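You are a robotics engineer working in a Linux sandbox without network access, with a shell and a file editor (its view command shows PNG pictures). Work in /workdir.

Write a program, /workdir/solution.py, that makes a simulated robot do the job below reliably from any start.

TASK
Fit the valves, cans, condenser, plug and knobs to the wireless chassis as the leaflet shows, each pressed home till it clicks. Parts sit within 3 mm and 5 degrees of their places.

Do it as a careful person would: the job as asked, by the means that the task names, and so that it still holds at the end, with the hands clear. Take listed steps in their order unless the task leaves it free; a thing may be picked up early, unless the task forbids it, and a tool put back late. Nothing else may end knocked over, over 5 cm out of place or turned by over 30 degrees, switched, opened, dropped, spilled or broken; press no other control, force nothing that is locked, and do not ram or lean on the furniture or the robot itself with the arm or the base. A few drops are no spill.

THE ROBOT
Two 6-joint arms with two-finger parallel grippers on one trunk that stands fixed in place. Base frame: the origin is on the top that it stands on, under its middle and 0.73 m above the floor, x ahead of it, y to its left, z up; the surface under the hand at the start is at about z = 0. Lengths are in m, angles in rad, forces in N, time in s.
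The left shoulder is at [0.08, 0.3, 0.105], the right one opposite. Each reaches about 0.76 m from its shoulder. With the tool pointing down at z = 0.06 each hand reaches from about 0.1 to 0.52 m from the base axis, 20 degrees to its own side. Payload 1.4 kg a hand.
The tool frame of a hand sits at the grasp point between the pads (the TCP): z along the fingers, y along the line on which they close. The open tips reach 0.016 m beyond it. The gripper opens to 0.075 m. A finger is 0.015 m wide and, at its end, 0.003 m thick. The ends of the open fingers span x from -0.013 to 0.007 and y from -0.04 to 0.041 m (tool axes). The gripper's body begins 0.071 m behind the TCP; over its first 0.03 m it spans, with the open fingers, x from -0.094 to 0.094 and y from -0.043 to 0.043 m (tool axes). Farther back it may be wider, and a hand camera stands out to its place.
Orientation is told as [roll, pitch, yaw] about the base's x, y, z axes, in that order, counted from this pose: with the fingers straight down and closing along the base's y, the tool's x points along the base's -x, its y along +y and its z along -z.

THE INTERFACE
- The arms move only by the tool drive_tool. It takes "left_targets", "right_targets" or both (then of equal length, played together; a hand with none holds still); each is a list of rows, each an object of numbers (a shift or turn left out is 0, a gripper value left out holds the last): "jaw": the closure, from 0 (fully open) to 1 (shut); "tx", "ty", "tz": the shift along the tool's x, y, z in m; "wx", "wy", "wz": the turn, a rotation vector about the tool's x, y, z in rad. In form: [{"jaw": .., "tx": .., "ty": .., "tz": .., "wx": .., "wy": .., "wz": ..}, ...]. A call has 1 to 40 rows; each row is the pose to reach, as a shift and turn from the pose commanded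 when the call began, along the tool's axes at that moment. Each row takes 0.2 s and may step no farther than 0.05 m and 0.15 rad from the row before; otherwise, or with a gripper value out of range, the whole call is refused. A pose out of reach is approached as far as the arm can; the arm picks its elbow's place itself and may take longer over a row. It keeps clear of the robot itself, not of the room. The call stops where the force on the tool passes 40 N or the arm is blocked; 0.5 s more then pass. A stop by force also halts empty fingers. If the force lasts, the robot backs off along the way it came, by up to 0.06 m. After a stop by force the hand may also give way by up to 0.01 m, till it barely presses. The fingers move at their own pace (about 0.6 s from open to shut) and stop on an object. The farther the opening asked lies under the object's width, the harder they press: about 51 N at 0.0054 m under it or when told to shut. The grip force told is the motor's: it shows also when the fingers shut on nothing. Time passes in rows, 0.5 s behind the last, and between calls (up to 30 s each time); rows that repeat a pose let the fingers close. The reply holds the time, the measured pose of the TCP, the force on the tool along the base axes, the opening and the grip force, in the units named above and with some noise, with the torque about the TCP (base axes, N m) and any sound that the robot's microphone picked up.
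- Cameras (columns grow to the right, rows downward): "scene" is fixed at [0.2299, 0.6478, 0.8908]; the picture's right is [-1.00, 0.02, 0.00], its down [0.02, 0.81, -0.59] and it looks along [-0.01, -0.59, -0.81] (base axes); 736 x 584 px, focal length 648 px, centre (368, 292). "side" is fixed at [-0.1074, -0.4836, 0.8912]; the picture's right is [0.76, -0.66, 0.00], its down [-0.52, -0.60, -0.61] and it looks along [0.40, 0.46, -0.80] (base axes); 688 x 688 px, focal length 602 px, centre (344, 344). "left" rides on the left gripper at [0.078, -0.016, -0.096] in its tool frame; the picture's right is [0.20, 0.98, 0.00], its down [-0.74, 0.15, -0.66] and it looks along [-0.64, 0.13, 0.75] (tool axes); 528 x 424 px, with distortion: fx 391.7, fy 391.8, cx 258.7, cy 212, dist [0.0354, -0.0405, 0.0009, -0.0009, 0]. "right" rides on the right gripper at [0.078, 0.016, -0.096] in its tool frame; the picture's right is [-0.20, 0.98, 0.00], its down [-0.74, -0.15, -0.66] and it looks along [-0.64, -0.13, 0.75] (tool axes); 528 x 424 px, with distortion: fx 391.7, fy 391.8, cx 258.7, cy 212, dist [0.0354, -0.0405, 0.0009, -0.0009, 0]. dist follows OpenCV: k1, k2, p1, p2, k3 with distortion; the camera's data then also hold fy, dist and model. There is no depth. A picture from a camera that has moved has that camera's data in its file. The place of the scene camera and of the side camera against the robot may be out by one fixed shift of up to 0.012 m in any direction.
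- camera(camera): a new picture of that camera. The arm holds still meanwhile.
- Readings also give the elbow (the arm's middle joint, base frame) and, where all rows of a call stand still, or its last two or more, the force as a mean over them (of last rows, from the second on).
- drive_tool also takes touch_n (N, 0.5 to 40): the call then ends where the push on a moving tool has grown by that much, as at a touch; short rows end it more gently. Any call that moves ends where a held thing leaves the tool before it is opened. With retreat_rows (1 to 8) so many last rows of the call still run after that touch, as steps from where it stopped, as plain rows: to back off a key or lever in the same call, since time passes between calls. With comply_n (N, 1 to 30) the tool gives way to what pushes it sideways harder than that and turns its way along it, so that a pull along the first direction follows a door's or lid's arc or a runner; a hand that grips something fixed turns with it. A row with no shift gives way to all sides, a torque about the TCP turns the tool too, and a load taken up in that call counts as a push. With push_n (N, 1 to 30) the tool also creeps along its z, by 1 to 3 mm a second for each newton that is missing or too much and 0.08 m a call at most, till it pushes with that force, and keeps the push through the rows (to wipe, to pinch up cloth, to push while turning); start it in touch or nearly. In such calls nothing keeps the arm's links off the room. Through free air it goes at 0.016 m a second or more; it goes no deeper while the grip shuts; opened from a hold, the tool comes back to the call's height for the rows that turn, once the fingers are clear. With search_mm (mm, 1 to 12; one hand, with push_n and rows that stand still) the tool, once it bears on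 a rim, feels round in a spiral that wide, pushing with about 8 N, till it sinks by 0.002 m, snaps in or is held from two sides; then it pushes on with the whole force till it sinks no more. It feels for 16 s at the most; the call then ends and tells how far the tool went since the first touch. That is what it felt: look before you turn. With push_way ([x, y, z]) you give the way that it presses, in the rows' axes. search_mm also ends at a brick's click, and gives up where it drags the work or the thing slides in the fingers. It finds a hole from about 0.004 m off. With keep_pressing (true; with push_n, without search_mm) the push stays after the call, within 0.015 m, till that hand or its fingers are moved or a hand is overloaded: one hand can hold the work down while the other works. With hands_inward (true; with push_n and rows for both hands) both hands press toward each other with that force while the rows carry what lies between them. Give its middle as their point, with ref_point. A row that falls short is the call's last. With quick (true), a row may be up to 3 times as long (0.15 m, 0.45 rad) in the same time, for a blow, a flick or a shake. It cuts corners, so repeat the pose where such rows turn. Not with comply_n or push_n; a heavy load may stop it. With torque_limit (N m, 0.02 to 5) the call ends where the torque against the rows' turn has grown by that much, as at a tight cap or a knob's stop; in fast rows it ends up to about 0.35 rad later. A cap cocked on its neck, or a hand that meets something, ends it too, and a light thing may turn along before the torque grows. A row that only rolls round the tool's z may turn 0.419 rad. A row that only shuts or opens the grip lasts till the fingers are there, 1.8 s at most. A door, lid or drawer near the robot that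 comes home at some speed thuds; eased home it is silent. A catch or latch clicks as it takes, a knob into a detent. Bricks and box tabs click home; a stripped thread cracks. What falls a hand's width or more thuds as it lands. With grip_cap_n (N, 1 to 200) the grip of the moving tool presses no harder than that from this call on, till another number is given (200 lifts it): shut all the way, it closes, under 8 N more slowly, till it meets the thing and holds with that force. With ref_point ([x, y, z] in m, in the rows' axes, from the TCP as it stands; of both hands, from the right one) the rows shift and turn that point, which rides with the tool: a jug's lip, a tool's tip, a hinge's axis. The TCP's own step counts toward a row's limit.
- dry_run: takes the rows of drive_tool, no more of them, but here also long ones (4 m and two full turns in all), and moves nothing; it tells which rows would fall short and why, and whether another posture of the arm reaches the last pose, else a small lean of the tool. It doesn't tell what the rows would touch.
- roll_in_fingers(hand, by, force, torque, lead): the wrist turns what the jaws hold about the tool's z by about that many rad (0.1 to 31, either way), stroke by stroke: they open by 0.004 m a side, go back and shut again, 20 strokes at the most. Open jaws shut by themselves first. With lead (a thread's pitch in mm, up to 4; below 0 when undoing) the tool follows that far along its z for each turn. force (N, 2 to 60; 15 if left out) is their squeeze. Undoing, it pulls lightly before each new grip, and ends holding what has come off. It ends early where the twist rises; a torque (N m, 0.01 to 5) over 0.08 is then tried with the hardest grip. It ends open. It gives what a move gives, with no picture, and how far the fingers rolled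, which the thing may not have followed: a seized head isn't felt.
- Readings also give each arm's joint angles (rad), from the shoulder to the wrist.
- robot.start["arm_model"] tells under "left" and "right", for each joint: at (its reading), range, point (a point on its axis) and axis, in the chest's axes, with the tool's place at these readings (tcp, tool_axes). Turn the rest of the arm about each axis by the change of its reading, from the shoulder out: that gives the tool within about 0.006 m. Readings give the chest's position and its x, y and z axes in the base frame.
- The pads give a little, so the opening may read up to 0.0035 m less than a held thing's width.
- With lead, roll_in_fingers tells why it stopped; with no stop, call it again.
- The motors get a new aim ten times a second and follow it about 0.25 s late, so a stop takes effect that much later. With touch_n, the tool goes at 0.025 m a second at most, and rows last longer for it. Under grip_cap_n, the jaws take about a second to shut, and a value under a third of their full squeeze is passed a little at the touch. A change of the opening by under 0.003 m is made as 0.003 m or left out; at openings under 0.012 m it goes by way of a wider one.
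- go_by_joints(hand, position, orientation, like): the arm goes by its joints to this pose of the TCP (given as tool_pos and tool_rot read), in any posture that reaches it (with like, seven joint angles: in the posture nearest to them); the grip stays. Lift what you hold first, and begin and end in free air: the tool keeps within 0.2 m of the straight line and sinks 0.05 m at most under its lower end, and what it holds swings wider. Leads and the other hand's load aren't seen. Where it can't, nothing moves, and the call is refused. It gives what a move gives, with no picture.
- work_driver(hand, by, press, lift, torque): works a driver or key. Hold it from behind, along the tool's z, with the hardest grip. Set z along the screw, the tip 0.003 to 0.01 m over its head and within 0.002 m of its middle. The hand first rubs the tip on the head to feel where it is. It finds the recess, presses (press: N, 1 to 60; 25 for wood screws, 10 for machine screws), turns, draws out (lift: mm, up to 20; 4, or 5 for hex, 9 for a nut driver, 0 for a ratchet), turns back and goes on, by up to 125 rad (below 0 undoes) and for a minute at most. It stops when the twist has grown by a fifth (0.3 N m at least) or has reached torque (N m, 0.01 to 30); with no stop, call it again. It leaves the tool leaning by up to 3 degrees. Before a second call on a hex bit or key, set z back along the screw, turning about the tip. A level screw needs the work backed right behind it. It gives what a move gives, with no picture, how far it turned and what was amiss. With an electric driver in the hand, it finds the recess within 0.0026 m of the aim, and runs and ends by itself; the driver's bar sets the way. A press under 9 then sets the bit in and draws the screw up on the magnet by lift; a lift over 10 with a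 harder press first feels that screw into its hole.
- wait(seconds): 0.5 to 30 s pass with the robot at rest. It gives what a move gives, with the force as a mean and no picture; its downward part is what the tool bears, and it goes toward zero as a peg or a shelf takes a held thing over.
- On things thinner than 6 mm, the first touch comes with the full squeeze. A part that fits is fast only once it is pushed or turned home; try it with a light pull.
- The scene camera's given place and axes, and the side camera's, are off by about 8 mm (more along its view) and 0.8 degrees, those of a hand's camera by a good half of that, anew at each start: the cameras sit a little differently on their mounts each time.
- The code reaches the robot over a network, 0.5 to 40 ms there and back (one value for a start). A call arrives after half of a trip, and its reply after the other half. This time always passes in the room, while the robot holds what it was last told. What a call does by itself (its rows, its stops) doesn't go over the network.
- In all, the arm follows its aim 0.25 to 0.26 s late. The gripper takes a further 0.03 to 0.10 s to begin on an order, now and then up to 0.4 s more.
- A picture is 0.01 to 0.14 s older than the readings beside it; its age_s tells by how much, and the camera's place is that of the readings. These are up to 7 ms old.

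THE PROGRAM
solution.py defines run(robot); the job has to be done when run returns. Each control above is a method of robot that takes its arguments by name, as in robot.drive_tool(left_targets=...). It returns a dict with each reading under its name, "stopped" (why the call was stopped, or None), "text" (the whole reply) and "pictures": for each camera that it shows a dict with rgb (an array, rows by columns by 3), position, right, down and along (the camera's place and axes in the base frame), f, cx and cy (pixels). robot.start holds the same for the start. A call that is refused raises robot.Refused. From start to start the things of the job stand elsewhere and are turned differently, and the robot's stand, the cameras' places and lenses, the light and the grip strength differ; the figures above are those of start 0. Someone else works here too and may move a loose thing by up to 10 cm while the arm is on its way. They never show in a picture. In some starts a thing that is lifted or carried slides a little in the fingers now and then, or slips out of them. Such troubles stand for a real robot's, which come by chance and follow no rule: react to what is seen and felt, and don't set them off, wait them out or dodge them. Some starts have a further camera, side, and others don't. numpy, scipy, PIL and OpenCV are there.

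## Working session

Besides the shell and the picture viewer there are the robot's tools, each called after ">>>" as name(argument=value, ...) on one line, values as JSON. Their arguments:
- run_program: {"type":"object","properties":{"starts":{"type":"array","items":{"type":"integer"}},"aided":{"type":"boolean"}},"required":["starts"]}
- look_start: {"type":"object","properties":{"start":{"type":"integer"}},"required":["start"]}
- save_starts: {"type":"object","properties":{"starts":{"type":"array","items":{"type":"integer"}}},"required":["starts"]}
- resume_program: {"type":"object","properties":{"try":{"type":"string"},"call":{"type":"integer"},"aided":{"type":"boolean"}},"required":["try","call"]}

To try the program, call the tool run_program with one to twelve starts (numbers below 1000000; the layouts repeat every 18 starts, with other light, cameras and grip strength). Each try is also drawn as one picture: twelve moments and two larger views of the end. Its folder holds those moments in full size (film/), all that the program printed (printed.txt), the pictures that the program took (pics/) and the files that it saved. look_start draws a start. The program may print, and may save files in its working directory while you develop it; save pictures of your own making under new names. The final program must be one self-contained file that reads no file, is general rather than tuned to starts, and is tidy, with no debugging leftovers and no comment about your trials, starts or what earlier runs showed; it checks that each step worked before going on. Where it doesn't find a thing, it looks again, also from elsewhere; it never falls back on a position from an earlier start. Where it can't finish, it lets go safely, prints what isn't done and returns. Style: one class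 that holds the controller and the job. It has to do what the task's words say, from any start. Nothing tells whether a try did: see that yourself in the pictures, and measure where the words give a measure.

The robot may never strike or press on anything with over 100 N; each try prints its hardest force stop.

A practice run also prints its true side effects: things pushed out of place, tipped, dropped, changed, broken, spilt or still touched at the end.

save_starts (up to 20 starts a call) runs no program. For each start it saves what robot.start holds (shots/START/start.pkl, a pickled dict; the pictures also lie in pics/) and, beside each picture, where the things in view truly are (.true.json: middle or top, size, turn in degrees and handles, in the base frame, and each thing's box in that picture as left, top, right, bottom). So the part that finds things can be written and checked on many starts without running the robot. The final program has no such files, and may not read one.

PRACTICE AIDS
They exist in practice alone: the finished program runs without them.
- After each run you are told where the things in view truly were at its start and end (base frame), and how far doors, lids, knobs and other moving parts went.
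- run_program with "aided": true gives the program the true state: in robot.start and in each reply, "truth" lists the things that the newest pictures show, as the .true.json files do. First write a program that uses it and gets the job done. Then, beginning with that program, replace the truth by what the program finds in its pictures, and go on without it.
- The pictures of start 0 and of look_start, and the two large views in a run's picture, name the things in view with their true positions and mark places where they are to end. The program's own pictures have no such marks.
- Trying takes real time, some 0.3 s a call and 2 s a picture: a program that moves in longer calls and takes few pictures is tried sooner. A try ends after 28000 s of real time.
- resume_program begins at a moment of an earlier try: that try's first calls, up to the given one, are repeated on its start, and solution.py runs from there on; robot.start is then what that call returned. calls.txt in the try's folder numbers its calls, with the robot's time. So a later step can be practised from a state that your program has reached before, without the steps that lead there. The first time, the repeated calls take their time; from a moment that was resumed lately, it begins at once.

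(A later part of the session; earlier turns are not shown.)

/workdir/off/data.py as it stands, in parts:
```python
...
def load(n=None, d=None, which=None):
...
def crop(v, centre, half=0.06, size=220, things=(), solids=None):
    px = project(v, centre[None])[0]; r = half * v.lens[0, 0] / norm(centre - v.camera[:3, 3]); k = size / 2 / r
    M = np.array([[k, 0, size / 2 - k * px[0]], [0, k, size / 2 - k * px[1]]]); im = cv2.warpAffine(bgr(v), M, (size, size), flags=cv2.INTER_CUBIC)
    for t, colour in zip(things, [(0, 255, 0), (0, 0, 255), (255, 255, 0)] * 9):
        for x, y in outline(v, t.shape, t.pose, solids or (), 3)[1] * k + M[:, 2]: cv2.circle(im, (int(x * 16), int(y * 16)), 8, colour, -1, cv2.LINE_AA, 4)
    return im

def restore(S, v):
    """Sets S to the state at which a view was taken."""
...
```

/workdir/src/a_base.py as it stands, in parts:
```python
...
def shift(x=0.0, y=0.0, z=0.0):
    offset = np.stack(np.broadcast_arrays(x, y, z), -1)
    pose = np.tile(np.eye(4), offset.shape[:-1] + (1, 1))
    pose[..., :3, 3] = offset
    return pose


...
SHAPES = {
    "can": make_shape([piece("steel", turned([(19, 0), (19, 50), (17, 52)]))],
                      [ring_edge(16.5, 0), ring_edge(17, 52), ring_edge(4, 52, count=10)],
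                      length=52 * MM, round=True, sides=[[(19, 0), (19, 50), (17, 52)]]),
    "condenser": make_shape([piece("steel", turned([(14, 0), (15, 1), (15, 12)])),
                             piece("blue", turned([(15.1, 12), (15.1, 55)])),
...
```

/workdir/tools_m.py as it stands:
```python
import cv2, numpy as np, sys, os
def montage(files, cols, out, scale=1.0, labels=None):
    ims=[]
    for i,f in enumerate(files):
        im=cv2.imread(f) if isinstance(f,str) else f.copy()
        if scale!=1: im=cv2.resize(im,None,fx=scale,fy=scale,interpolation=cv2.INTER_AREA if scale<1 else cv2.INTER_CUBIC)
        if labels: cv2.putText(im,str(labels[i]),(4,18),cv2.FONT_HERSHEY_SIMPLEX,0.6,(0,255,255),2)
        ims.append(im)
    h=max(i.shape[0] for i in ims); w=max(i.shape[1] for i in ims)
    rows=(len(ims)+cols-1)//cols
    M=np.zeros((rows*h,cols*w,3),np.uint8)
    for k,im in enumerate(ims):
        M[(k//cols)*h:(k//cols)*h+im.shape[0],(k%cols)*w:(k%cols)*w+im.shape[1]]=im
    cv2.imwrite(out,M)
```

```bash
cd /workdir; cat src/f_job.py lab/j1.py lab/dev.py
```

```text
    # ---- Handling parts ----

    def opening_for(self, hand, part, tool, width):
        """As wide an opening as there is room for beside a part, on the way to a grip or from it."""
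        stand_offs, other = np.arange(0.002, 0.0095, 0.001), OTHER[hand]
        path = tool @ shift(z=-np.arange(0, 0.05, 0.006))
        fingers = place_balls(path[:, None], finger_balls(width + 2 * stand_offs, FINE_MARKS))
        to_other = gap_to_gripper(place_balls(inverse(self.tool(other)), fingers), np.array(self.arms[other].opening), 0)
        gaps = np.minimum(self.gap_to_things(fingers, self.things(but=[part])), to_other).min(0)
        return min(width + 2 * stand_offs[gaps > np.minimum(gaps[0], stand_offs) - 0.0005].max(), FULL_OPENING)

    def take(self, hand, part, tool, width):
        """Brings the open hand to a grip, looking at the part on the way, and closes it."""
        arm, grip, seen = self.arms[hand], inverse(part.pose) @ tool, part.pose
        self.set_jaws(hand, self.opening_for(hand, part, tool, width))
        self.approach(hand, tool @ shift(z=-APPROACH), [-tool[:3, 2], UP])
        for back in (0.032, 0.01):
            view = self.look(hand)
            spread = (0.0025, 0.0025, 0.0025, 0.05, 0.05, 1e-4 if part.shape.round else 0.05)
            seen = self.see_part(view, part, seen, seen @ shift(z=part.shape.length / 2), spread, SEEN)
            if self.tell_ends(part, [view], seen):
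                raise Trouble("the can is the other way round")
            self.settle(hand, seen @ grip @ shift(z=-back - 0.022), 0.002)
            self.slide(hand, seen @ grip @ shift(z=-back))
            self.settle(hand, seen @ grip @ shift(z=-back), 0.0012, free=back > 0.02)
        self.slide(hand, seen @ grip, 0.004)
        self.settle(hand, seen @ grip, 0.0012, 2, free=False)
        miss = to_vector(inverse(seen @ grip) @ self.tool(hand))
        if miss[2] < -0.005:
            raise Trouble(f"the fingers didn't get round the {part.name}")
        self.set_jaws(hand, 0)
        if not -0.007 < arm.opening - width < 0.004:
            raise Trouble(f"the grip on the {part.name} is wrong")
        if part.hand:
            self.arms[part.hand].part = None
        part.hand, arm.part, arm.grip = hand, part, grip @ from_vector(miss * (1, 0, 1, 0, 1, 0))
        self.note(self.reply)

    def let_go(self, hand, part):
        arm = self.arms[hand]
        if part.hand == hand:
            part.hand = arm.part = None
        self.set_jaws(hand, self.opening_for(hand, part, self.tool(hand), arm.opening + 0.0015))

    def check_grip(self, hand, view=None, depth=SEEN):
        """Sees how the part sits in the fingers. Tells how far it is from where it was thought to be."""
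        arm, view = self.arms[hand], view or self.look(hand)
        part, tool = arm.part, self.tool(hand)
        seen = self.see_part(view, part, part.pose, tool, (0.003, 0.001, 0.003, 0.02, 0.1, 0.02), depth)
        slid = norm(place(seen, part_balls(part.shape)[:, :3]) - place(part.pose, part_balls(part.shape)[:, :3])).max()
        part.pose, arm.grip = seen, inverse(seen) @ tool
        if self.tell_ends(part, [view], seen):
            raise Trouble("the can is the other way round")
        return slid

    def pick(self, part, plan):
        if not np.isfinite(plan.cost):
            raise Trouble(f"there is no way to grip the {part.name}")
        self.park(OTHER[plan.hand])
        part.tried.append((plan.hand, plan.tool))
        self.take(plan.hand, part, plan.tool, plan.width)
        self.slide(plan.hand, shift(z=LIFT) @ self.tool(plan.hand))
        self.back_out(plan.hand)
        self.check_grip(plan.hand)

    def pass_on(self, part, passing):
        """Gives a part to the other hand, unless it has slid on the way."""
        giver, taker = part.hand, OTHER[part.hand]
        self.park(taker)
        self.travel(giver, self.joints_for(giver, passing.pose @ self.arms[giver].grip)[0])
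        if self.check_grip(giver) < 0.003:
            self.take(taker, part, part.pose @ passing.second, passing.width)
            self.let_go(giver, part)
            self.slide(giver, self.tool(giver) @ shift(z=-APPROACH))
            self.back_out(giver)
            self.park(giver)
            self.check_grip(taker)

    def set_aside(self, part, count=8000):
        """Stands or lays the held part on a free patch of the table."""
        hand, arm, shape = part.hand, self.arms[part.hand], part.shape
        middles = self.random.uniform((0.13, -0.44, 0.005), (0.48, 0.44, 0.005), (count, 3))
        poses = shift(*middles.T) @ turn("z", self.random.uniform(0, 2 * np.pi, count))
        poses = poses @ self.random.choice(stances_of(shape), count) @ self.random.choice(spins_of(shape, 24), count)
        poses = shift(z=-place(poses, part_balls(shape)[:, :3])[..., 2].min(-1)) @ poses
        things, rise = self.things(), np.round(poses[:, 2, 2])
        free = [gap_to(each.shape.bounds, place(inverse(each.pose), middles)) for each in [*things, *self.stands.values(), self.pole]]
        free = np.min(free + [self.gap_to_clutter(np.c_[middles, np.zeros(count)][:, None])], 0)
        costs = 3 * tightness(free - np.maximum(shape.length / 2 * (rise == 0), 0.02), 0.04, 0.005) + 1 - rise
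        costs += 6 * ((rise != 0) & (not shape.round) | (rise < 0) & ("valve" in part.name))
        paths = shift(z=[0, 0.006, 0.02, LIFT]) @ (poses @ arm.grip)[:, None]
        best = self.path_costs(hand, paths, np.full(count, arm.opening), things, costs, 1)
        if not np.isfinite(best.costs[0]):
            raise Trouble(f"there is no room to put the {part.name} down")
        self.park(OTHER[hand])
        pose = poses[best.index[0]]
        self.approach(hand, shift(z=0.025) @ pose @ arm.grip, [UP])
        self.check_grip(hand)
        self.slide(hand, shift(z=0.005) @ pose @ arm.grip)
        self.lower(hand, pose, 0.003, -0.006)
        self.let_go(hand, part)
        part.pose = pose
        self.back_out(hand)

    # ---- Putting parts in ----

    def see_seat(self, hand, seat, depth):
        """Where the hand's camera shows a seat; it also checks the grip."""
        view = self.look(hand)
        self.check_grip(hand, view, depth)
        return self.see_chassis(view) @ seat, view

    def lower(self, hand, goal, start, end):
        """Lowers the held part over a pose in short steps between two heights, till it rests on something."""
        arm = self.arms[hand]
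        self.settle(hand, shift(z=start) @ goal @ arm.grip, 0.0006, 5)
        for height in np.arange(start - 0.003, end, -0.003):
            self.nudge(hand, self.steps_to(hand, shift(z=height) @ goal @ arm.grip))
            if (inverse(goal) @ arm.part.pose)[2, 3] > height + 0.004:
                break

    def feel_rim(self, hand, seat, step):
        """Rests the held part on the rim of its place. The rim's height then tells how far it is from the camera."""
        arm, part = self.arms[hand], self.arms[hand].part
        goal, view = self.see_seat(hand, seat, SEEN)
        spots = shift(*np.outer(unit(np.cross(UP, goal[:3, 3] - view.camera[:3, 3])), (0.005, -0.005))) @ goal
        fingers = place_balls(shift(z=step.rim) @ spots @ arm.grip, finger_balls(arm.opening, FINE_MARKS))
        spot = spots[self.gap_to_things(fingers, self.things()).argmax()]
        self.lower(hand, spot, step.rim + 0.005, step.rim - 0.008)
        self.nudge(hand, force=TOUCH)
        goal, view = self.see_seat(hand, seat, SEEN)
        ray = unit(part.pose[:3, 3] - view.camera[:3, 3])
        for _ in range(2):
            farther = (step.rim - (inverse(goal) @ part.pose)[2, 3]) / (ray @ goal[:3, 2])
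            part.pose = shift(*np.clip(farther, -0.007, 0.007) * ray) @ part.pose
            self.check_grip(hand, view, FELT)
        self.nudge(hand)
        self.slide(hand, shift(z=step.rim + 0.006) @ goal @ arm.grip, 0.004)

    def see_seated(self, view, part, goal, height):
        """How a part stands against its seat, given that its foot is over that seat's middle at about this height."""
        guess = goal @ shift(z=height) @ along((inverse(goal) @ part.pose)[:3, 2])
        spread = (0.0004, 0.0004, 0.0015, 0.04, 0.04, 1e-4 if part.shape.round else 0.04)
        return inverse(goal) @ self.see_part(view, part, guess, guess, spread, GUESSED)

    def set_upright(self, hand, seat, step):
        """Sets the held part upright about its foot. Tells whether that foot seems to be in its place."""
        for last in (False, False, False, True):
            goal, view = self.see_seat(hand, seat, FELT)
            part = self.arms[hand].part
            miss = (inverse(goal) @ part.pose)[:3, 3]
            if miss[2] > step.rest or norm(miss[:2]) > 0.004:
                return False
            stance = self.see_seated(view, part, goal, miss[2])
            if last or norm(stance[:2, 2]) < 0.025:
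                return True
            foot = goal @ origin_of(stance)
            tool = foot @ inverse(along(stance[:3, 2])) @ inverse(foot) @ self.tool(hand)
            for _ in range(2):
                self.nudge(hand, self.steps_to(hand, tool), TOUCH)

    def press(self, hand, clicks):
        """Presses the held part down harder and harder, till it clicks. The drop at the click may stop the arm."""
        try:
            for force in PRESSES:
                if self.clicks == clicks:
                    self.nudge(hand, force=force)
            self.nudge(hand)
        except Trouble:
            if self.clicks == clicks:
                raise

    def put_in(self, part, step, tool):
        """Lines the held part up with its seat, lowers it in and presses it home."""
        hand, arm, clicks = part.hand, self.arms[part.hand], self.clicks
        seat = inverse(self.chassis.pose) @ tool @ inverse(arm.grip)
        part.tried.append((hand, tool))
        self.park(OTHER[hand])
        self.travel(hand, self.joints_for(hand, self.way_out(hand, shift(z=step.clear + 0.015) @ tool, [UP]))[0])
        for height in sorted({step.clear + 0.008, step.rim + 0.008}, reverse=True):
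            goal, _ = self.see_seat(hand, seat, SEEN)
            above = max((inverse(goal) @ part.pose)[2, 3], height)
            self.settle(hand, shift(z=above) @ goal @ arm.grip, 0.0015, 3)
            self.slide(hand, shift(z=height) @ goal @ arm.grip)
            self.settle(hand, shift(z=height) @ goal @ arm.grip, 0.001, 3)
        self.feel_rim(hand, seat, step)
        for offset in (0, 0, 0.0017, -0.0017):
            goal, view = self.see_seat(hand, seat, FELT)
            away = unit((goal[:3, 3] - view.camera[:3, 3]) * (1, 1, 0))
            self.lower(hand, shift(*offset * away) @ goal, step.rim + 0.003, -0.002)
            self.nudge(hand, force=TOUCH)
            if self.set_upright(hand, seat, step):
                self.press(hand, clicks)
                break
            self.nudge(hand)
            self.slide(hand, shift(z=step.rim + 0.006) @ goal @ arm.grip, 0.004)
        if self.clicks == clicks:
            raise Trouble(f"the {part.name} didn't click")
        self.let_go(hand, part)
        view = self.look(hand)
        stance = self.see_seated(view, part, self.see_chassis(view) @ seat, 0)
        self.chassis.shape = with_part(self.chassis.shape, part.shape, step.seat)
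        self.parts = [other for other in self.parts if other is not part]
        self.undone = [other for other in self.undone if other is not step]
        self.back_out(hand)

    # ---- The job ----

    def in_the_way(self, part):
        """The loose part that most hinders the fingers at this one, if any does much."""
        def cost(but):
            return min(self.pick_costs(hand, part, grips_of(part.name), but).costs.min() for hand in SIDES)

        near = [other for other in self.things(but=[part, *self.fixtures.values()])
                if norm(other.pose[:3, 3] - part.pose[:3, 3]) < 0.15]
        costs = [cost([]) - 2] + [cost([other]) for other in near]
        return [None, *near][np.argmin(costs)]

    def work_on(self, step):
        """One try at a step of the leaflet."""
        part = min((part for part in self.parts if part.name == step.name),
                   key=lambda part: (not part.hand, part.pose is None, len(part.tried)))
        if self.chassis_doubted:
            self.find_chassis_again(OTHER[part.hand or "right"])
        for other in self.parts:
            if other.hand and other is not part:
                self.set_aside(other)
        if not part.hand:
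            if part.pose is not None:
                self.inspect(part)
            if part.pose is None:
                self.seek(part)
                return
            plan = self.plan(part, step)
            other = plan.cost > ASIDE_COST and self.in_the_way(part)
            if other:
                self.pick(other, self.plan(other))
                return
            self.pick(part, plan)
        for _ in range(4):
            plan = self.plan(part, step)
            if plan.put is not None:
                self.put_in(part, step, plan.put)
                return
            if not plan.passing:
                break
            self.pass_on(part, plan.passing)
        self.set_aside(part)

    def recover(self):
        """Notes what has been dropped, and draws both hands out into free air."""
        self.note(self.robot.wait(seconds=1))
        for hand, arm in sorted(self.arms.items(), key=lambda each: bool(each[1].part)):
            self.reset_aim(hand)
            if arm.part and arm.opening < 0.004:
                self.lose(arm.part)
            if not arm.part and self.reply[hand + "_finger_force"] > 5:
                self.set_jaws(hand, arm.opening + 0.01)
            self.back_out(hand)

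    def attempt(self, work, *arguments):
        try:
            work(*arguments)
        except (Trouble, self.robot.Refused) as trouble:
            print(f"Trouble: {trouble}.")
            if work != self.recover:
                self.attempt(self.recover)

    def wake(self):
        for hand in SIDES:
            self.reset_aim(hand)
            self.slide(hand, shift(-0.03, 0, 0.06) @ self.tool(hand) @ turn("y", -0.25), 0.02)

    def do_job(self):
        self.attempt(self.wake)
        for _ in range(3):
            if self.clutter is None:
                self.attempt(self.survey_table)
        for step in 2 * STEPS if self.clutter is not None else ():
            for _ in range(7):
                if any(step is other for other in self.undone):
                    self.attempt(self.work_on, step)
        for part in self.parts:
            if part.hand:
                self.attempt(self.set_aside, part)
        for hand in SIDES:
            self.attempt(self.park, hand)
        print("Not fitted: " + ", ".join(step.name for step in self.undone) if self.undone else "All parts are fitted.")


def _sl(g): return (round(np.degrees(np.arctan2(-g[2, 0], -g[2, 2]))), round(1000 * g[2, 3]))
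def _v(p): 
    v = to_vector(p); return '[%s mm | %s deg]' % (' '.join('%.1f' % x for x in 1000 * v[:3]), ' '.join('%.1f' % x for x in np.degrees(v[3:])))
class Job(Dev):
    depth = 0
    def say(self, *a): log('%6.1f %5.0f' % (self.reply['time_s'], time.time() - self.t0), 'c%d' % len(self.LOG), ' ' * self.depth, *a)
    def __init__(self, robot):
        self.t0 = time.time(); super().__init__(robot)
    def true_of(self, name, at):
        key = name.split()[0] if 'valve' in name or 'knob' in name else name
        c = [t for t in self.truth or [] if key in t['name'] and name.split()[-1] in t['name'] and 'board' not in t['name']]
        return min(c, key=lambda t: norm(np.subtract(t['centre'], at))) if c else None
    def look(self, hand):
        v = super().look(hand); return v
    def see_part(self, view, part, pose, pivot, spread, depth):
        try: seen = super().see_part(view, part, pose, pivot, spread, depth)
        finally:
            b = self.seen; m = shift(z=part.shape.length / 2); t = self.true_of(part.name, (b.pose @ m)[:3, 3])
            self.VIEWS[view.index].setdefault('seen', []).append((part.name, pose, b.pose))
            self.say('see v%d %s rating %.2f n %d moved' % (view.index, part.name, b.rating, b.count), _v(inverse(pivot) @ b.pose @ inverse(pose) @ pivot), 'tilt %.1f' % np.degrees(np.arccos(b.pose[2, 2])),
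                     t and ('T', np.round(1000 * ((b.pose @ m)[:3, 3] - t['centre'])).astype(int).tolist(), t.get('tilt')))
        return seen
    def see_chassis(self, view):
        p = super().see_chassis(view); self.VIEWS[view.index]['chassis'] = p
        self.say('chassis off', _v(inverse(self.chassis.pose) @ p)); return p
    def see_seat(self, hand, seat, depth):
        goal, view = super().see_seat(hand, seat, depth); self.say('part against seat', _v(inverse(goal) @ self.arms[hand].part.pose), self.true_seat(self.arms[hand].part)); return goal, view
    def settle(self, hand, tool, *a, **k):
        arm = self.arms[hand]; point = inverse(arm.grip) if arm.part else np.eye(4); self.settling = True
        n = len(self.LOG); before = _v(inverse(tool @ point) @ self.tool(hand) @ point)
        try: super().settle(hand, tool, *a, **k)
        finally: self.settling = False
        self.say('settle', before, '->', _v(inverse(tool @ point) @ self.tool(hand) @ point), len(self.LOG) - n)
    def nudge(self, hand, steps=np.zeros(6), force=0.0):
        before = self.tool(hand); r = super().nudge(hand, steps, force); arm = self.arms[hand]
        if not getattr(self, 'settling', 0): self.say('nudge F', force, ''.join('-0+'[int(x) + 1] for x in np.sign(steps)), 'went', np.round(1000 * (self.tool(hand) - before)[:3, 3], 1), arm.part and 'z %.1f' % (1000 * arm.part.pose[2, 3]), self.reply[hand + '_force'])
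        return r
    def see_seated(self, view, part, goal, height):
        r = super().see_seated(view, part, goal, height); self.say('STANCE', part.name, 'held' if part.hand else 'free', _v(r), 'tilt %.1f' % np.degrees(np.arccos(r[2, 2])), self.true_seat(part)); return r
    def true_seat(self, part):
        ch = [t for t in self.robot.start.get('truth') or [] if 'chassis' in t['name']]; ch = [t for t in self.truth or [] if 'chassis' in t['name']] or ch
        t = self.true_of(part.name, (part.pose @ shift(z=part.shape.length / 2))[:3, 3])
        if not ch or not t: return ''
        at = place(inverse(shift(*ch[0]['centre'][:2]) @ turn('z', np.radians(ch[0]['yaw']))), np.array([t['centre']]))[0]
        st = min(STEPS, key=lambda s: norm(s.seat[:2, 3] - at[:2]))
        return 'TRUE', np.round(1000 * (at - st.seat[:3, 3] - (0, 0, part.shape.length / 2)), 1).tolist(), t.get('tilt'), t['foot_top_z'][0], round((t['yaw'] - ch[0]['yaw']) % 360)
    def set_jaws(self, hand, opening):
        super().set_jaws(hand, opening); self.say('jaws', hand, '%.1f -> %.1f' % (1000 * opening, 1000 * self.arms[hand].opening), self.reply[hand + '_finger_force'])
    def plan(self, part, step=None):
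        P = super().plan(part, step); g = inverse(part.pose) @ P.tool
        self.say('plan', part.name, P.hand, 'put' if P.put is not None else 'pass' if P.passing else 'ASIDE', 'cost %.1f' % P.cost, _sl(g), 'w %.1f' % (1000 * P.width), P.passing and _sl(P.passing.second)); return P
    def fit_part(self, *a, **k):
        self.fitted = super().fit_part(*a, **k); return self.fitted
    def accept(self, part, found, views):
        old = part.pose; super().accept(part, found, views); m = shift(z=part.shape.length / 2)
        self.say('accept', part.name, 'rating %.2f' % found.rating, (part.pose @ m)[:3, 3], 'tilt %.0f' % np.degrees(np.arccos(part.pose[2, 2])), 'votes %.1f' % part.votes, '' if old is None else 'moved %.1f' % (1000 * norm((part.pose @ m - old @ m)[:3, 3])))
    def lose(self, part):
        self.say('LOSE', part.name, part.hand); super().lose(part)
    def attempt(self, work, *arguments):
        def logged(*a):
            try: work(*a)
            except Exception as e:
                self.say('TROUBLE', repr(e), ' < '.join('%s:%d' % (f.name, f.lineno) for f in traceback.extract_tb(e.__traceback__)[::-1] if f.name not in ('traced', 'logged')))
                self.troubles = getattr(self, 'troubles', 0) + 1
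                if self.troubles > MOST_TROUBLES: raise SystemError('enough')
                raise
        if work == self.recover:
            try: logged()
            except (Trouble, self.robot.Refused): pass
        else: super().attempt(logged, *arguments)
        self.save()
def _trace(name):
    def traced(self, *a, **k):
        self.say(name.upper(), *[x if isinstance(x, str) else x.name for x in a if isinstance(x, str) or hasattr(x, 'name')]); self.depth += 1
        try: return getattr(super(Job, self), name)(*a, **k)
        finally: self.depth -= 1
    setattr(Job, name, traced)
for _n in 'work_on survey_table learn_arm find_parts inspect seek pick take pass_on set_aside put_in feel_rim lower set_upright press let_go recover back_out find_chassis_again in_the_way'.split():
    if hasattr(Assembler, _n): _trace(_n)
MOST_TROUBLES = 12
ORDER = {}
def run(robot):
    J = Job(robot)
    import os
    n = int(os.getcwd().split('start')[-1].split('_')[0])
    if n in ORDER: STEPS[:] = [STEPS[k] for k in ORDER[n]]; J.undone = list(STEPS)
    try: J.do_job()
    except SystemError: print('gave up')
    except Exception: log(traceback.format_exc()); print(traceback.format_exc()[-600:])
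    finally: J.say('END', [s.name for s in J.undone], {h: a.friction.round(2).tolist() for h, a in J.arms.items()}); J.save()


import builtins, pickle, time, traceback, copy
np.set_printoptions(precision=4, suppress=True, linewidth=220)
_out = open('out.txt', 'w')
def log(*a): builtins.print(*a, file=_out, flush=True)
ALL_STEPS = list(STEPS)
class Dev(Assembler):
    def __init__(self, robot):
        self.LOG, self.VIEWS, self.truth = [], [], robot.start.get('truth')
        super().__init__(robot)
    def note(self, reply):
        super().note(reply)
        self.LOG.append(({h: (a.aim, a.joints) for h, a in self.arms.items()}, {k: v for k, v in reply.items() if k not in ('pictures', 'text', 'arm_model')}))
        if reply['stopped'] or 'out of reach' in reply['text']: log('  !!', reply['time_s'], [l for l in reply['text'].split('\n') if 'stop' in l or 'reach' in l])
        if reply.get('heard'): log('  heard', reply['time_s'], reply['heard'])
    def look(self, hand):
        robot = self.robot; got = {}
        class Spy:
            def camera(_, **kw):
                got.update(robot.camera(**kw)); return got
        self.robot = Spy()
        try: view = super().look(hand)
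        finally: self.robot = robot
        self.truth = got.get('truth'); view.index = len(self.VIEWS)
        self.VIEWS.append(dict(hand=hand, postures=view.postures, picture={k: v for k, v in got['pictures'][hand].items() if k != 'rgb'}, truth=self.truth, time=self.reply['time_s'],
                               errors={h: a.errors for h, a in self.arms.items()}, grips={h: (a.part.name, a.grip) for h, a in self.arms.items() if a.part},
                               done=[k for k, s in enumerate(ALL_STEPS) if not any(s is u for u in self.undone) and any(s is u for u in STEPS)], fixtures={k: f.pose for k, f in self.fixtures.items()}, parts=[(p.name, p.pose, p.hand) for p in self.parts]))
        return view
    def save(self):
        pickle.dump(dict(log=self.LOG, views=self.VIEWS, errors={h: a.errors for h, a in self.arms.items()}, mounts={h: a.mount for h, a in self.arms.items()},
                         fixtures={k: f.pose for k, f in self.fixtures.items()}, sightings=[vars(s) for s in self.sightings], truth=self.robot.start.get('truth'),
                         extra=getattr(self, 'extra', None)), open('log.pkl', 'wb'))
```

```bash
cd /workdir; cat src/e_plan.py; cat off/data.py off/sz.py off/sz2.py off/cu.py off/sum.py
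```

```text
    # ---- Planning: how to take a part, to pass it on and to put it in ----

    def path_costs(self, hand, paths, widths, things, costs, groups):
        """Adds to each cost that of leading the hand along a path which starts at a grip.

        Of each group of paths only the cheapest is kept.
        """
        joints, margin = self.joints_for(hand, paths)
        costs = costs + 3 * tightness(margin.min(1), 0.2, 0.03)
        for steps, wanted in ((slice(0, 1), 0.0045), (slice(1, None), 0.008)):
            for some in batches(np.isfinite(costs)):
                fingers = place_balls(paths[some, steps], finger_balls(widths[some], FINE_MARKS, SWEEP)[:, None])
                costs[some] += 4 * tightness(self.gap_to_things(fingers, things).min(1), wanted, -SWEEP)
                costs[some] += np.clip(0.3 - self.gap_to_clutter(fingers[:, 0]) / 0.015, 0, 2)
        for some in batches(np.isfinite(costs)):
            gap = self.room(hand, joints[some][:, [0, -1]], palm_balls(hand), things, rest_posture(OTHER[hand]))
            costs[some] += 4 * tightness(gap.min(1), 0.018, 0.004)
            costs[some] += np.clip(0.3 - self.gap_to_clutter(place_balls(paths[some, 0], palm_balls(hand))) / 0.015, 0, 3)
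        best = costs.reshape(groups, -1).argmin(1) + np.arange(groups) * (len(costs) // groups)
        return Record(costs=costs[best], tools=paths[best, 0], index=best)

    def pick_costs(self, hand, part, grips, but=()):
        """For each grip, the cheapest way to reach it where the part lies and to lift the part."""
        tools = (part.pose @ spins_of(part.shape, 24) @ grips.poses[:, None]).reshape(-1, 4, 4)
        paths = np.stack([tools, tools @ shift(z=-0.006), tools @ shift(z=-0.02), shift(z=0.02) @ tools,
                          shift(z=LIFT) @ tools, tools @ shift(z=-APPROACH)], 1)
        each = len(tools) // len(grips.poses)
        costs = np.repeat(grips.costs, each) + 0.5 * tightness(-tools[:, 2, 2], 1, 0.45) + 4 * tools[:, 2, 1] ** 2
        costs[np.abs(tools[:, 2, 1]) > 0.6] = np.inf
        costs += repeat_costs(hand, part, tools)
        return self.path_costs(hand, paths, np.repeat(grips.widths, each), self.things(but=[part, *but]), costs,
                               len(grips.poses))

    def put_costs(self, hand, part, grips, step):
        """For each grip, the cheapest way to lower the part to its seat in view, to press it home and to leave it."""
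        chassis, spins = self.chassis, spins_of(part.shape, 24)
        tools = (chassis.pose @ step.seat @ spins @ grips.poses[:, None]).reshape(-1, 4, 4)
        held = np.repeat(grips.poses, len(spins), 0)
        top = np.maximum(step.clear + 0.01, part.shape.length + 0.022 - held[:, 2, 3])
        paths = shift(z=np.c_[0 * top, 0 * top + 0.006, top / 2, top]) @ tools[:, None]
        costs = grips.costs + tightness(grips.slants + 0.8, 0.8, 0) + 4 * tightness(1.1 - grips.slants, 0.75, 0)
        costs = np.repeat(costs, len(spins)) + repeat_costs(hand, part, tools)
        joints, margin = self.joints_for(hand, tools)
        costs[margin < 0.03] = np.inf
        for some in batches(np.isfinite(costs)):
            seen = place(inverse(tools[some] @ self.arms[hand].mount) @ chassis.pose, chassis.shape.edges[::8, :3])
            seen = (np.abs(seen[..., 0]) < 0.62 * seen[..., 2]) & (np.abs(seen[..., 1] / seen[..., 2] + 0.22) < 0.28)
            leads = -self.force_leads(hand, joints[some], held[some])[..., 2]
            aims = joints[some] + np.clip(31 * leads, -LEAD_LIMITS, LEAD_LIMITS)
            costs[some] += 2 * tightness(seen.mean(1), 0.2, 0) + 6 * tightness(1 / np.abs(leads / LEAD_LIMITS).max(1) - 12, 20, 0)
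            costs[some] += 3 * tightness(self.own_room(hand, aims), 0.02, 0)
            costs[some] += tightness(np.minimum(aims - JOINT_LOW, JOINT_HIGH - aims).min(1), 0.05, 0.02)
        return self.path_costs(hand, paths, np.repeat(grips.widths, len(spins)), self.things(but=[part]), costs,
                               len(grips.poses))

    def best_pass(self, giver, part, firsts, first_costs, seconds, second_costs):
        """The cheapest way to pass a part from one of the first grips to one of the second, or None."""
        spins = spins_of(part.shape, 12)
        i, j, k = grid(spread_out(firsts, first_costs, 24), spread_out(seconds, second_costs, 30), np.arange(len(spins)))
        first, second, costs = firsts.poses[i], spins[k] @ seconds.poses[j], first_costs[i] + second_costs[j]
        gaps, best = np.full(len(i), FAR), None
        totals = np.where((first[:, :3, 2] * second[:, :3, 2]).sum(1) < 0.6, costs, np.inf)
        for most, back_first, back_second in ((len(i), 0, 0), (600, 0, 0.012), (400, 0.012, 0), (300, 0, 0.03), (200, 0.03, 0)):
            totals[np.argsort(totals)[most:]] = np.inf
            for some in batches(np.isfinite(totals)):
                gaps[some] = np.minimum(gaps[some], gap_in_passing(
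                    giver, first[some] @ shift(z=-back_first), second[some] @ shift(z=-back_second),
                    firsts.widths[i[some]], seconds.widths[j[some]]))
                totals[some] = costs[some] + 4 * tightness(gaps[some], 0.011, 0.001)
        for n in np.argsort(totals)[:60]:
            if totals[n] < (best.cost - 0.2 if best else np.inf):
                meeting = self.meeting(giver, first[n], second[n])
                if meeting and (best is None or totals[n] + meeting.cost < best.cost):
                    best = Record(cost=totals[n] + meeting.cost, first=i[n], second=second[n], width=seconds.widths[j[n]],
                                  pose=meeting.pose)
        return best

    def meeting(self, giver, first, second, count=4000):
        """The best pose in the air for a part that both hands hold by these grips, or None."""
        poses = shift(*self.random.uniform((0.2, -0.18, 0.15), (0.44, 0.18, 0.32), (count, 3)).T)
        poses[:, :3, :3] = Rotation.from_quat(self.random.normal(size=(count, 4))).as_matrix()
        costs, postures, things = 3 * (poses[:, 2, 3] - 0.15), {}, self.things()
        for hand, grip in ((giver, first), (OTHER[giver], second)):
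            postures[hand], margin = self.joints_for(hand, poses[:, None] @ grip @ shift(z=[0, -APPROACH]))
            costs += 2 * tightness(margin.min(1), 0.25, 0.08) + 0.5 * np.maximum(np.abs(postures[hand][:, 0, 4]) - 1, 0)
        live = np.argsort(costs)[:min(30, np.isfinite(costs).sum())]
        if not len(live):
            return None
        links = {}
        for hand in SIDES:
            balls = self.hand_balls(hand, 0.05)
            costs[live] += 2 * tightness(self.room(hand, postures[hand][live], balls, things).min(1), FAR, BERTH)
            links[hand] = self.arm_balls(hand, postures[hand][live, 0], balls)
        for hand in SIDES:
            gap = gap_between(np.concatenate(links[hand][:3], -2), np.concatenate(links[OTHER[hand]], -2))
            costs[live] += 2 * tightness(gap, FAR, 0.012)
        best = live[costs[live].argmin()]
        return Record(cost=costs[best], pose=poses[best]) if np.isfinite(costs[best]) else None

    def plan(self, part, step=None):
        """The cheapest way on for a part that lies or is held: to its seat, to the other hand, or only aside."""
        grips = grips_of(part.name)
        puts = functools.cache(lambda hand: self.put_costs(hand, part, grips, step))
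        if part.hand:
            firsts = grip_table(part.shape, self.arms[part.hand].grip[None])
            firsts.costs[:] = np.minimum(firsts.costs, 2)
            picks = {part.hand: Record(costs=firsts.costs, tools=self.tool(part.hand)[None])}
        else:
            firsts, picks = grips, {hand: self.pick_costs(hand, part, grips) for hand in SIDES}
        plans = [Record(cost=pick.costs.min() + ASIDE_COST, hand=hand, first=pick.costs.argmin(), put=None, passing=None)
                 for hand, pick in picks.items()]
        hands = sorted((hand for hand in picks if step and np.isfinite(picks[hand].costs.min())),
                       key=lambda hand: picks[hand].costs.min())
        for hand in hands:
            put = self.put_costs(hand, part, firsts, step) if part.hand else puts(hand)
            costs = picks[hand].costs + put.costs
            plans.append(Record(cost=costs.min(), hand=hand, first=costs.argmin(), put=put.tools[costs.argmin()], passing=None))
        for hand in hands:
            if picks[hand].costs.min() + PASSING_COST < min(each.cost for each in plans):
                passing = self.best_pass(hand, part, firsts, picks[hand].costs, grips, puts(OTHER[hand]).costs + PASSING_COST)
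                if passing:
                    plans.append(Record(cost=passing.cost, hand=hand, first=passing.first, put=None, passing=passing))
        best = min(plans, key=lambda each: each.cost)
        best.tool, best.width = picks[best.hand].tools[best.first], firsts.widths[best.first]
        return best
import sys, os, glob, json, pickle, numpy as np, cv2
sys.path.insert(0, '/workdir')
from core import *
import core
from tools_m import montage
np.set_printoptions(precision=4, suppress=True, linewidth=220)
def run_dir(n): return sorted(glob.glob(f'/workdir/runs/01[567]_start{n}'))[-1]
class Fake:
    class Refused(Exception): pass
    def __init__(s, n): s.start = pickle.load(open(f'/workdir/shots/{n % 18}/start.pkl', 'rb'))
def truth_of(n):
    out = []
    for f in ('scene', 'side', 'left', 'right'):
        p = f'/workdir/shots/{n % 18}/pics/000_{f}.true.json'
        if os.path.exists(p):
            for t in json.load(open(p))['things']:
                if not any(u['name'] == t['name'] and np.linalg.norm(np.subtract(u['centre'], t['centre'])) < 0.02 for u in out): out.append(t)
    return out
def load(n=None, d=None, which=None):
    cal = d is None; d = d or run_dir(n); n = int(d.split('start')[-1]); L = pickle.load(open(d + '/log.pkl', 'rb'))
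    S = Assembler(Fake(n)); S.L = L
    for h, a in S.arms.items(): a.errors, a.mount = L['errors'][h], L['mounts'][h]
    if cal:
        C = pickle.load(open(f'/workdir/tmp/cal{n}.pkl', 'rb'))
        for h, a in S.arms.items(): a.errors = C['e'][h]
    for k, p in L['fixtures'].items(): S.fixtures[k].pose = p
    S.sightings = [Record(**{'name': 'chassis', **s}) for s in L['sightings']]
    files = [f for f in sorted(glob.glob(d + '/pics/*.png'), key=lambda f: int(os.path.basename(f).split('_')[0])) if not os.path.basename(f).startswith('000')]
    views = []
    for i, (v, f) in enumerate(zip(L['views'], files)):
        if which is not None and i not in which: continue
        pic = dict(v['picture'], rgb=cv2.imread(f)[..., ::-1])
        w = S.view_of(v['hand'], pic, v['postures']); w.index, w.file, w.rec = i, f, v; views.append(w)
    return S, views
def bgr(view, gain=1): return np.ascontiguousarray((np.clip((view.tone ** 2 - 0.01) * gain, 0, 1) * 255).astype(np.uint8)[..., ::-1])
def draw(im, view, thing, colour=(0, 255, 0), solids=None, k=1, spacing=3):
    _, px, _ = outline(view, thing.shape, thing.pose, solids or (), spacing)
    for x, y in (px + 0.5) * k - 0.5: cv2.circle(im, (int(x * 16), int(y * 16)), 8, colour, -1, cv2.LINE_AA, 4)
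    return im
def ground(n, S):
    G = pickle.load(open(f'/workdir/tmp/cal{n}.pkl', 'rb')); G = dict(fixtures=G['f'], parts=G['p'])
    for k, p in G['fixtures'].items(): S.fixtures[k] = Record(shape=FIXTURES[k], pose=p, hand=None, name=k)
    return [Record(name=k, shape=SHAPES[k], pose=p, hand=None, match=m, fitted=False, sure=True, failed=[]) for k, p, m in G['parts']]
def crop(v, centre, half=0.06, size=220, things=(), solids=None):
    px = project(v, centre[None])[0]; r = half * v.lens[0, 0] / norm(centre - v.camera[:3, 3]); k = size / 2 / r
    M = np.array([[k, 0, size / 2 - k * px[0]], [0, k, size / 2 - k * px[1]]]); im = cv2.warpAffine(bgr(v), M, (size, size), flags=cv2.INTER_CUBIC)
    for t, colour in zip(things, [(0, 255, 0), (0, 0, 255), (255, 255, 0)] * 9):
        for x, y in outline(v, t.shape, t.pose, solids or (), 3)[1] * k + M[:, 2]: cv2.circle(im, (int(x * 16), int(y * 16)), 8, colour, -1, cv2.LINE_AA, 4)
    return im

def restore(S, v):
    """Sets S to the state at which a view was taken."""
    r = v.rec; S.parts = [Record(name=k, shape=SHAPES[k], pose=p, hand=h, votes=0.0, tried=[], last_seen=None) for k, p, h in r['parts']]
    for k, p in r['fixtures'].items(): S.fixtures[k].pose = p
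    for h, a in S.arms.items():
        a.errors = r['errors'][h]; a.joints, a.opening = v.postures[h]; a.lag = np.zeros(6); a.part = None
        if h in r['grips']: a.part = [p for p in S.parts if p.hand == h][0]; a.grip = r['grips'][h][1]
    left = [p.name for p in S.parts]; S.chassis.shape = FIXTURES['chassis']
    for k in r.get('done', None) if 'done' in r else [k for k, st in enumerate(STEPS) if [x.name for x in STEPS[k:]].count(st.name) > left.count(st.name)]:
        S.chassis.shape = with_part(S.chassis.shape, SHAPES[STEPS[k].name], STEPS[k].seat)
    S.locate(v)
def show(d, which, cols=3, scale=1.0, out='/workdir/tmp/m.png', plain=False):
    S, V = load(d=d, which=which); ims = []
    for v in V:
        restore(S, v); im = bgr(v)
        if not plain:
            held = [p for p in S.parts if p.hand]
            draw(im, v, Record(shape=S.chassis.shape, pose=v.rec.get('chassis', S.chassis.pose)), (0, 255, 0) if 'chassis' in v.rec else (0, 255, 255), solids_in(held))
            for name, guess, seen in v.rec.get('seen', [])[:1]: draw(im, v, Record(shape=SHAPES[name], pose=seen), (255, 0, 255))
            if 'seen' not in v.rec:
                for p in S.things(but=[S.chassis]): draw(im, v, p, (255, 255, 0))
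        ims.append(im)
    montage(ims, cols, out, scale, [v.index for v in V]); return S, V
from data import *
import re, collections
def cases(runs):
    out=collections.defaultdict(list)
    for d in runs:
        L=open(d+'/out.txt').read().split('\n'); got=[]
        for i,l in enumerate(L):
            m=re.search(r"part against seat.*'TRUE', \[(.*?)\], (\d+)",l)
            if m:
                s=re.search(r'see v(\d+) (.*?) rating',L[i-2])
                if s: got.append((int(s.group(1)),s.group(2),eval(m.group(1)),int(m.group(2))))
        by=collections.defaultdict(list)
        for g in got: by[g[1]].append(g)
        got=[g for v in by.values() for g in v[::max(1,len(v)//4)][:4]]
        S,V=load(d=d,which=[g[0] for g in got]); V={v.index:v for v in V}
        for k,name,t,tilt in got:
            w=V[k]; restore(S,w); w.likeness=None
            if 'chassis' not in w.rec: continue
            seen=w.rec['seen'][0][2]; ch=w.rec['chassis']
            mid=place(inverse(ch),(seen@shift(z=SHAPES[name].length/2))[None,:3,3])[0]
            st=min(STEPS,key=lambda s:norm(s.seat[:2,3]-mid[:2]))
            out[name].append((d[-7:],w,seen,ch@st.seat,t,tilt,[Record(shape=S.chassis.shape,pose=ch)],S.tool(w.hand)))
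    return out
def test(C,name,shape,quiet=False):
    e=[]
    for d,w,seen,goal,t,tilt,others,tool in C[name]:
        p=seen
        for _ in range(2): p=fit([w],Record(shape=shape,pose=p),tool,(0.01,0.002,0.01,0.03,0.1,0.03),(3.5,2.5,1.7,1.3),(0.0002,0.001),others).pose
        r=inverse(goal)@p; z=1000*((r@shift(z=shape.length/2))[2,3]-shape.length/2)
        e.append((z-t[2],np.degrees(np.arccos(min(r[2,2],1)))-tilt))
    e=np.array(e); print(name,'n',len(e),'dz mean %.1f sd %.1f'%(e[:,0].mean(),e[:,0].std()),'tilt %.1f sd %.1f'%(e[:,1].mean(),e[:,1].std()), '' if quiet else e[:,0].round().astype(int))
if __name__=='__main__':
    C=cases(sorted(glob.glob('/workdir/runs/02[01]_start*')))
    pickle.dump(dict(C),open('/workdir/tmp/sz.pkl','wb'))
    for name in C: test(C,name,SHAPES[name])
from sz import *
C=pickle.load(open('/workdir/tmp/sz.pkl','rb'))
def rb(h,c,zc):
    pts=np.vstack([CORNERS*(np.array(h)-c*(1-e)) for e in np.eye(3)])+(0,0,zc); return MM*pts
def plug(h,c,zc,pin=[(1.2, 0), (1.9, 1.5), (1.9, 10)],edges=()):
    return make_shape([piece("black", rb(h,c,zc))]+[piece("gold", turned(pin, (0, y), 12)) for y in (-7.5, 7.5)],edges,length=30*MM)
for c in (0.6,0.9,1.2,1.5): print(c,end=' '); test(C,'plug',plug((7,14,10),c,20))
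for h in ((6.8,14,10),(6.6,13.8,9.8)): print(h,end=' '); test(C,'plug',plug(h,0.9,20))
def knob(profile,cap,top):
    return make_shape([piece('brown', turned(profile), fillet=2), piece("gold", turned([(cap, 17), (cap, top+.3)]), outlined=False)], [ring_edge(cap, top, count=24)],length=20*MM,round=True)
for pr in ([(13.5,0),(13.5,15.5),(10.5,19)],[(12.8,0),(13.5,.7),(13.5,16),(10.5,20)],[(12.5,0),(13.5,1),(13.5,16),(10.5,19)],[(13.5,0),(13.5,16),(10.5,20)]):
  for top in (19.4,20.2): print(pr,top,end=' '); test(C,'brown knob',knob(pr,6,top))
from data import *
a=sys.argv; d=sorted(glob.glob(f'/workdir/runs/{a[1]}*'))[-1]; vs=[int(x) for x in a[2].split(',')]
S,V=load(d=d,which=vs); ims=[]
for w in V:
    restore(S,w); name,g,seen=w.rec['seen'][int(a[4]) if len(a)>4 else 0]; sh=SHAPES[name]
    ims.append(crop(w,(seen@shift(z=sh.length/2))[:3,3],0.012+sh.length/2,480,[Record(shape=sh,pose=seen)]))
montage(ims,int(a[3]) if len(a)>3 else 4,'/workdir/tmp/m.png',1,vs)
import sys, re, glob
def num(s): return [float(x) for x in re.findall(r'-?\d+\.?\d*', s)]
verbose = len(sys.argv) > 2
for d in sorted(glob.glob(f'/workdir/runs/{sys.argv[1]}*'), key=lambda d: int(d.split('start')[-1])):
    L = open(d + '/out.txt').read().split('\n'); out = []; cur = None; tr = []
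    for i, l in enumerate(L):
        body = re.sub(r'^ *[\d.]+ +\d+ c\d+ +', '', l); t = l.split()[0] if l.split() else ''
        if body.startswith('plan'): plan = body
        if body.startswith('PUT_IN'):
            w = body.split()[1:]; cur = dict(name=' '.join(w[:len(w) // 2]).replace(' valve', '').replace(' glass', ''), low=-1, F='-', rest=[], t=t, sl=re.search(r'cost (\S+) \((-?\d+)', plan).groups(), h=plan.split(' put')[0].split()[-1][0], fin='FAIL'); out.append(cur)
        if body.startswith('TROUBLE'): tr.append(t + ' ' + re.sub(r'Trouble|\(left hand\)|\(right hand\)|the commanded pose.*one', '', body[8:])[:150]); cur = None
        if body.startswith(('LOSE', 'SET_ASIDE', 'SEEK', 'IN_THE', 'FIND_CH')): tr.append(t + ' ' + body[:40])
        if '!!' in l and 'blocked' not in l or 'heard' in l and 'snap' not in l: tr.append(l[:130])
        if 'Traceback' in l: tr.append('CRASH')
        if cur is None: continue
        if body.startswith('LOWER'): cur['low'] += 1
        if body.startswith('SET_UPRIGHT'):
            m = [x for x in L[i:i + 6] if 'against seat' in x]
            if m:
                e = num(m[0].split('against seat')[1].split('mm')[0]); tt = re.search(r"TRUE', \[(.*?)\]", m[0]); cur['rest'].append('%.1f' % e[2] + ('/%.0f' % num(tt.group(1))[2] if tt else ''))
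        if 'heard' in l and 'snap' in l: cur['F'] = (re.search(r'nudge F (\d+)', L[i + 1]) or re.search('(.)', '?')).group(1)
        if body.startswith('STANCE') and 'free' in body:
            tt = re.search(r"TRUE', \[(.*?)\], (\d+)", body); cur['fin'] = 'tilt ' + re.search(r'tilt (\S+)', body).group(1) + ('/%s off %.1f' % (tt.group(2), sum(x * x for x in num(tt.group(1))) ** .5) if tt else ''); cur = None
    print('==', d.split('/')[-1], [l for l in L if ' END ' in l][0].split('{')[0] if any(' END ' in l for l in L) else 'NO END')
    for c in out:
        m = re.search(r'tilt (\S+?)(/(\d+))?( off (\S+))?$', c['fin']); odd = c['fin'] == 'FAIL' or c['low'] > 2 or float(m.group(1)) > 3 or m.group(3) and (int(m.group(3)) > 2 or float(m.group(5)) > 2.3)
        if verbose or odd: print('  %s %s %s c%s s%s rest %s F%s %s' % (c['t'], c['name'], c['h'], *c['sl'], ','.join(c['rest']), c['F'], c['fin']))
    for x in tr: print('  *', x)
    print('  F', ' '.join(c['F'] for c in out), '| lowerings', ''.join(str(c['low']) for c in out))
```

```bash
cd /workdir; ls runs | tail -30; for d in runs/02[0-3]_start*; do echo $d $(grep -c "see v.* condenser" $d/out.txt); done; grep "see v.* condenser" runs/023_start7/out.txt | cut -c1-190 | head -30
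```

```text
016_start6
016_start7
016_start8
016_start9
017_start10
017_start11
017_start12
017_start13
017_start14
017_start15
017_start16
017_start17
018_start0
019_start0
020_start0
021_start1
021_start10
021_start12
021_start13
021_start2
021_start3
021_start4
021_start5
021_start7
021_start8
022_start0
023_start1
023_start10
023_start12
023_start7
runs/020_start0 9
runs/021_start1 0
runs/021_start10 0
runs/021_start12 12
runs/021_start13 0
runs/021_start2 0
runs/021_start3 0
runs/021_start4 0
runs/021_start5 0
runs/021_start7 0
runs/021_start8 0
runs/022_start0 0
runs/023_start1 0
runs/023_start10 0
runs/023_start12 0
runs/023_start7 24
 480.8   518 c188     see v71 condenser rating 0.87 n 200 moved [0.0 -0.3 -0.9 mm | -0.2 -0.8 -0.0 deg] tilt 78.8 ('T', [-5, -8, 0], 79)
 484.9   521 c191     see v72 condenser rating 0.86 n 241 moved [-0.8 0.7 0.5 mm | 0.1 0.2 -0.0 deg] tilt 79.1 ('T', [-6, -9, 1], 79)
 495.5   532 c199    see v73 condenser rating 0.88 n 321 moved [0.2 -1.3 -0.3 mm | 0.4 -0.5 0.8 deg] tilt 79.2 ('T', [-5, -9, 0], 79)
 502.3   543 c200    see v74 condenser rating 0.90 n 324 moved [0.2 -0.2 -0.2 mm | -0.5 0.1 0.2 deg] tilt 73.9 ('T', [-1, -4, -1], 73)
 508.4   551 c202     see v75 condenser rating 0.92 n 183 moved [-0.9 -0.8 -0.0 mm | -0.3 0.2 0.0 deg] tilt 74.3 ('T', [-1, -4, 1], 73)
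 515.7   560 c208     see v76 condenser rating 0.91 n 201 moved [1.5 1.8 -0.5 mm | 0.4 -0.3 -0.0 deg] tilt 73.8 ('T', [-2, -4, -1], 73)
 530.9   578 c218    see v77 condenser rating 0.90 n 224 moved [-1.6 0.1 -0.3 mm | -0.1 0.8 0.0 deg] tilt 73.8 ('T', [0, -3, 0], 74)
 537.8   587 c220    see v78 condenser rating 0.87 n 224 moved [-0.2 0.1 0.3 mm | 0.1 0.2 0.0 deg] tilt 0.4 ('T', [-1, -5, 0], 1)
 541.6   593 c223     see v79 condenser rating 0.88 n 220 moved [-2.2 0.2 1.1 mm | 0.6 4.7 -0.0 deg] tilt 5.5 ('T', [-1, -6, 1], 0)
 549.8   603 c230     see v80 condenser rating 0.87 n 217 moved [-0.3 0.0 0.3 mm | 0.1 0.4 0.1 deg] tilt 1.9 ('T', [-2, -7, -1], 4)
 549.8   603 c230     see v80 condenser rating 0.87 n 214 moved [-0.2 0.1 -0.3 mm | 0.3 0.5 -0.0 deg] tilt 2.4 ('T', [-2, -8, -1], 4)
 549.8   603 c230     see v80 condenser rating 0.86 n 211 moved [-1.0 0.5 -0.9 mm | 1.3 4.0 -0.9 deg] tilt 6.7 ('T', [-2, -8, -1], 4)
 553.3   608 c232    see v81 condenser rating 0.86 n 211 moved [0.0 0.1 -0.0 mm | 0.1 0.1 -0.2 deg] tilt 2.1 ('T', [0, -7, 1], 9)
 562.6   621 c240     see v82 condenser rating 0.85 n 168 moved [0.0 -0.0 -0.0 mm | 0.1 0.4 -0.1 deg] tilt 2.0 ('T', [-1, -8, -1], 9)
 562.6   621 c240     see v82 condenser rating 0.84 n 167 moved [0.0 0.8 0.1 mm | -0.4 -1.1 -0.0 deg] tilt 1.6 ('T', [-1, -8, -1], 9)
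 585.5   654 c255    see v83 condenser rating 0.88 n 211 moved [0.2 -0.4 -0.9 mm | -0.3 -0.3 0.2 deg] tilt 0.7 ('T', [2, -3, 1], 10)
 591.6   661 c260     see v84 condenser rating 0.89 n 209 moved [-0.1 0.1 0.3 mm | 0.1 0.2 -0.1 deg] tilt 0.2 ('T', [1, -4, 1], 10)
 599.8   673 c267     see v85 condenser rating 0.91 n 177 moved [1.3 -0.3 0.2 mm | -1.0 -4.6 0.6 deg] tilt 5.0 ('T', [2, -3, 0], 10)
 599.8   673 c267     see v85 condenser rating 0.87 n 208 moved [1.3 -0.2 1.9 mm | -1.2 -6.6 0.7 deg] tilt 11.4 ('T', [-3, -4, 1], 10)
 599.8   673 c267     see v85 condenser rating 0.83 n 207 moved [2.0 -0.8 1.8 mm | 1.0 4.2 -0.9 deg] tilt 7.0 ('T', [-8, -6, 2], 10)
 603.4   680 c269    see v86 condenser rating 0.80 n 256 moved [-1.7 0.4 -1.4 mm | -1.8 -5.5 0.3 deg] tilt 5.0 ('T', [-4, -6, 5], 2)
 614.9   697 c279     see v87 condenser rating 0.86 n 214 moved [-0.6 0.3 -0.5 mm | -0.5 -1.8 -0.3 deg] tilt 1.9 ('T', [-5, -5, 5], 3)
 614.9   697 c279     see v87 condenser rating 0.87 n 206 moved [0.1 -0.4 -2.0 mm | 1.7 0.4 0.0 deg] tilt 0.3 ('T', [-4, -4, 4], 3)
 621.7   707 c284    see v88 condenser rating 0.90 n 243 moved [0.0 -0.7 0.3 mm | 2.1 0.3 -0.0 deg] tilt 0.2 ('T', [0, -4, 1], 0)
```

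```bash
cd /workdir/off; cat > cz.py <<'E'
from data import *
a=sys.argv; d=sorted(glob.glob(f'/workdir/runs/{a[1]}*'))[-1]; vs=[int(x) for x in a[2].split(',')]
S,V=load(d=d,which=vs); ims=[]
for w in V:
    restore(S,w); name,g,seen=w.rec['seen'][0]; sh=SHAPES[name]
    c=(seen@shift(z=sh.length/2))[:3,3]
    ims+= [crop(w,c,0.004+sh.length/2,640,[]), crop(w,c,0.004+sh.length/2,640,[Record(shape=sh,pose=seen)])]
montage(ims,int(a[3]) if len(a)>3 else 2,'/workdir/tmp/m.png',1,[v for v in vs for _ in 'ab'])
E
OMP_NUM_THREADS=1 python3 cz.py 023_start7 73,78
```

```text
(no output)
```

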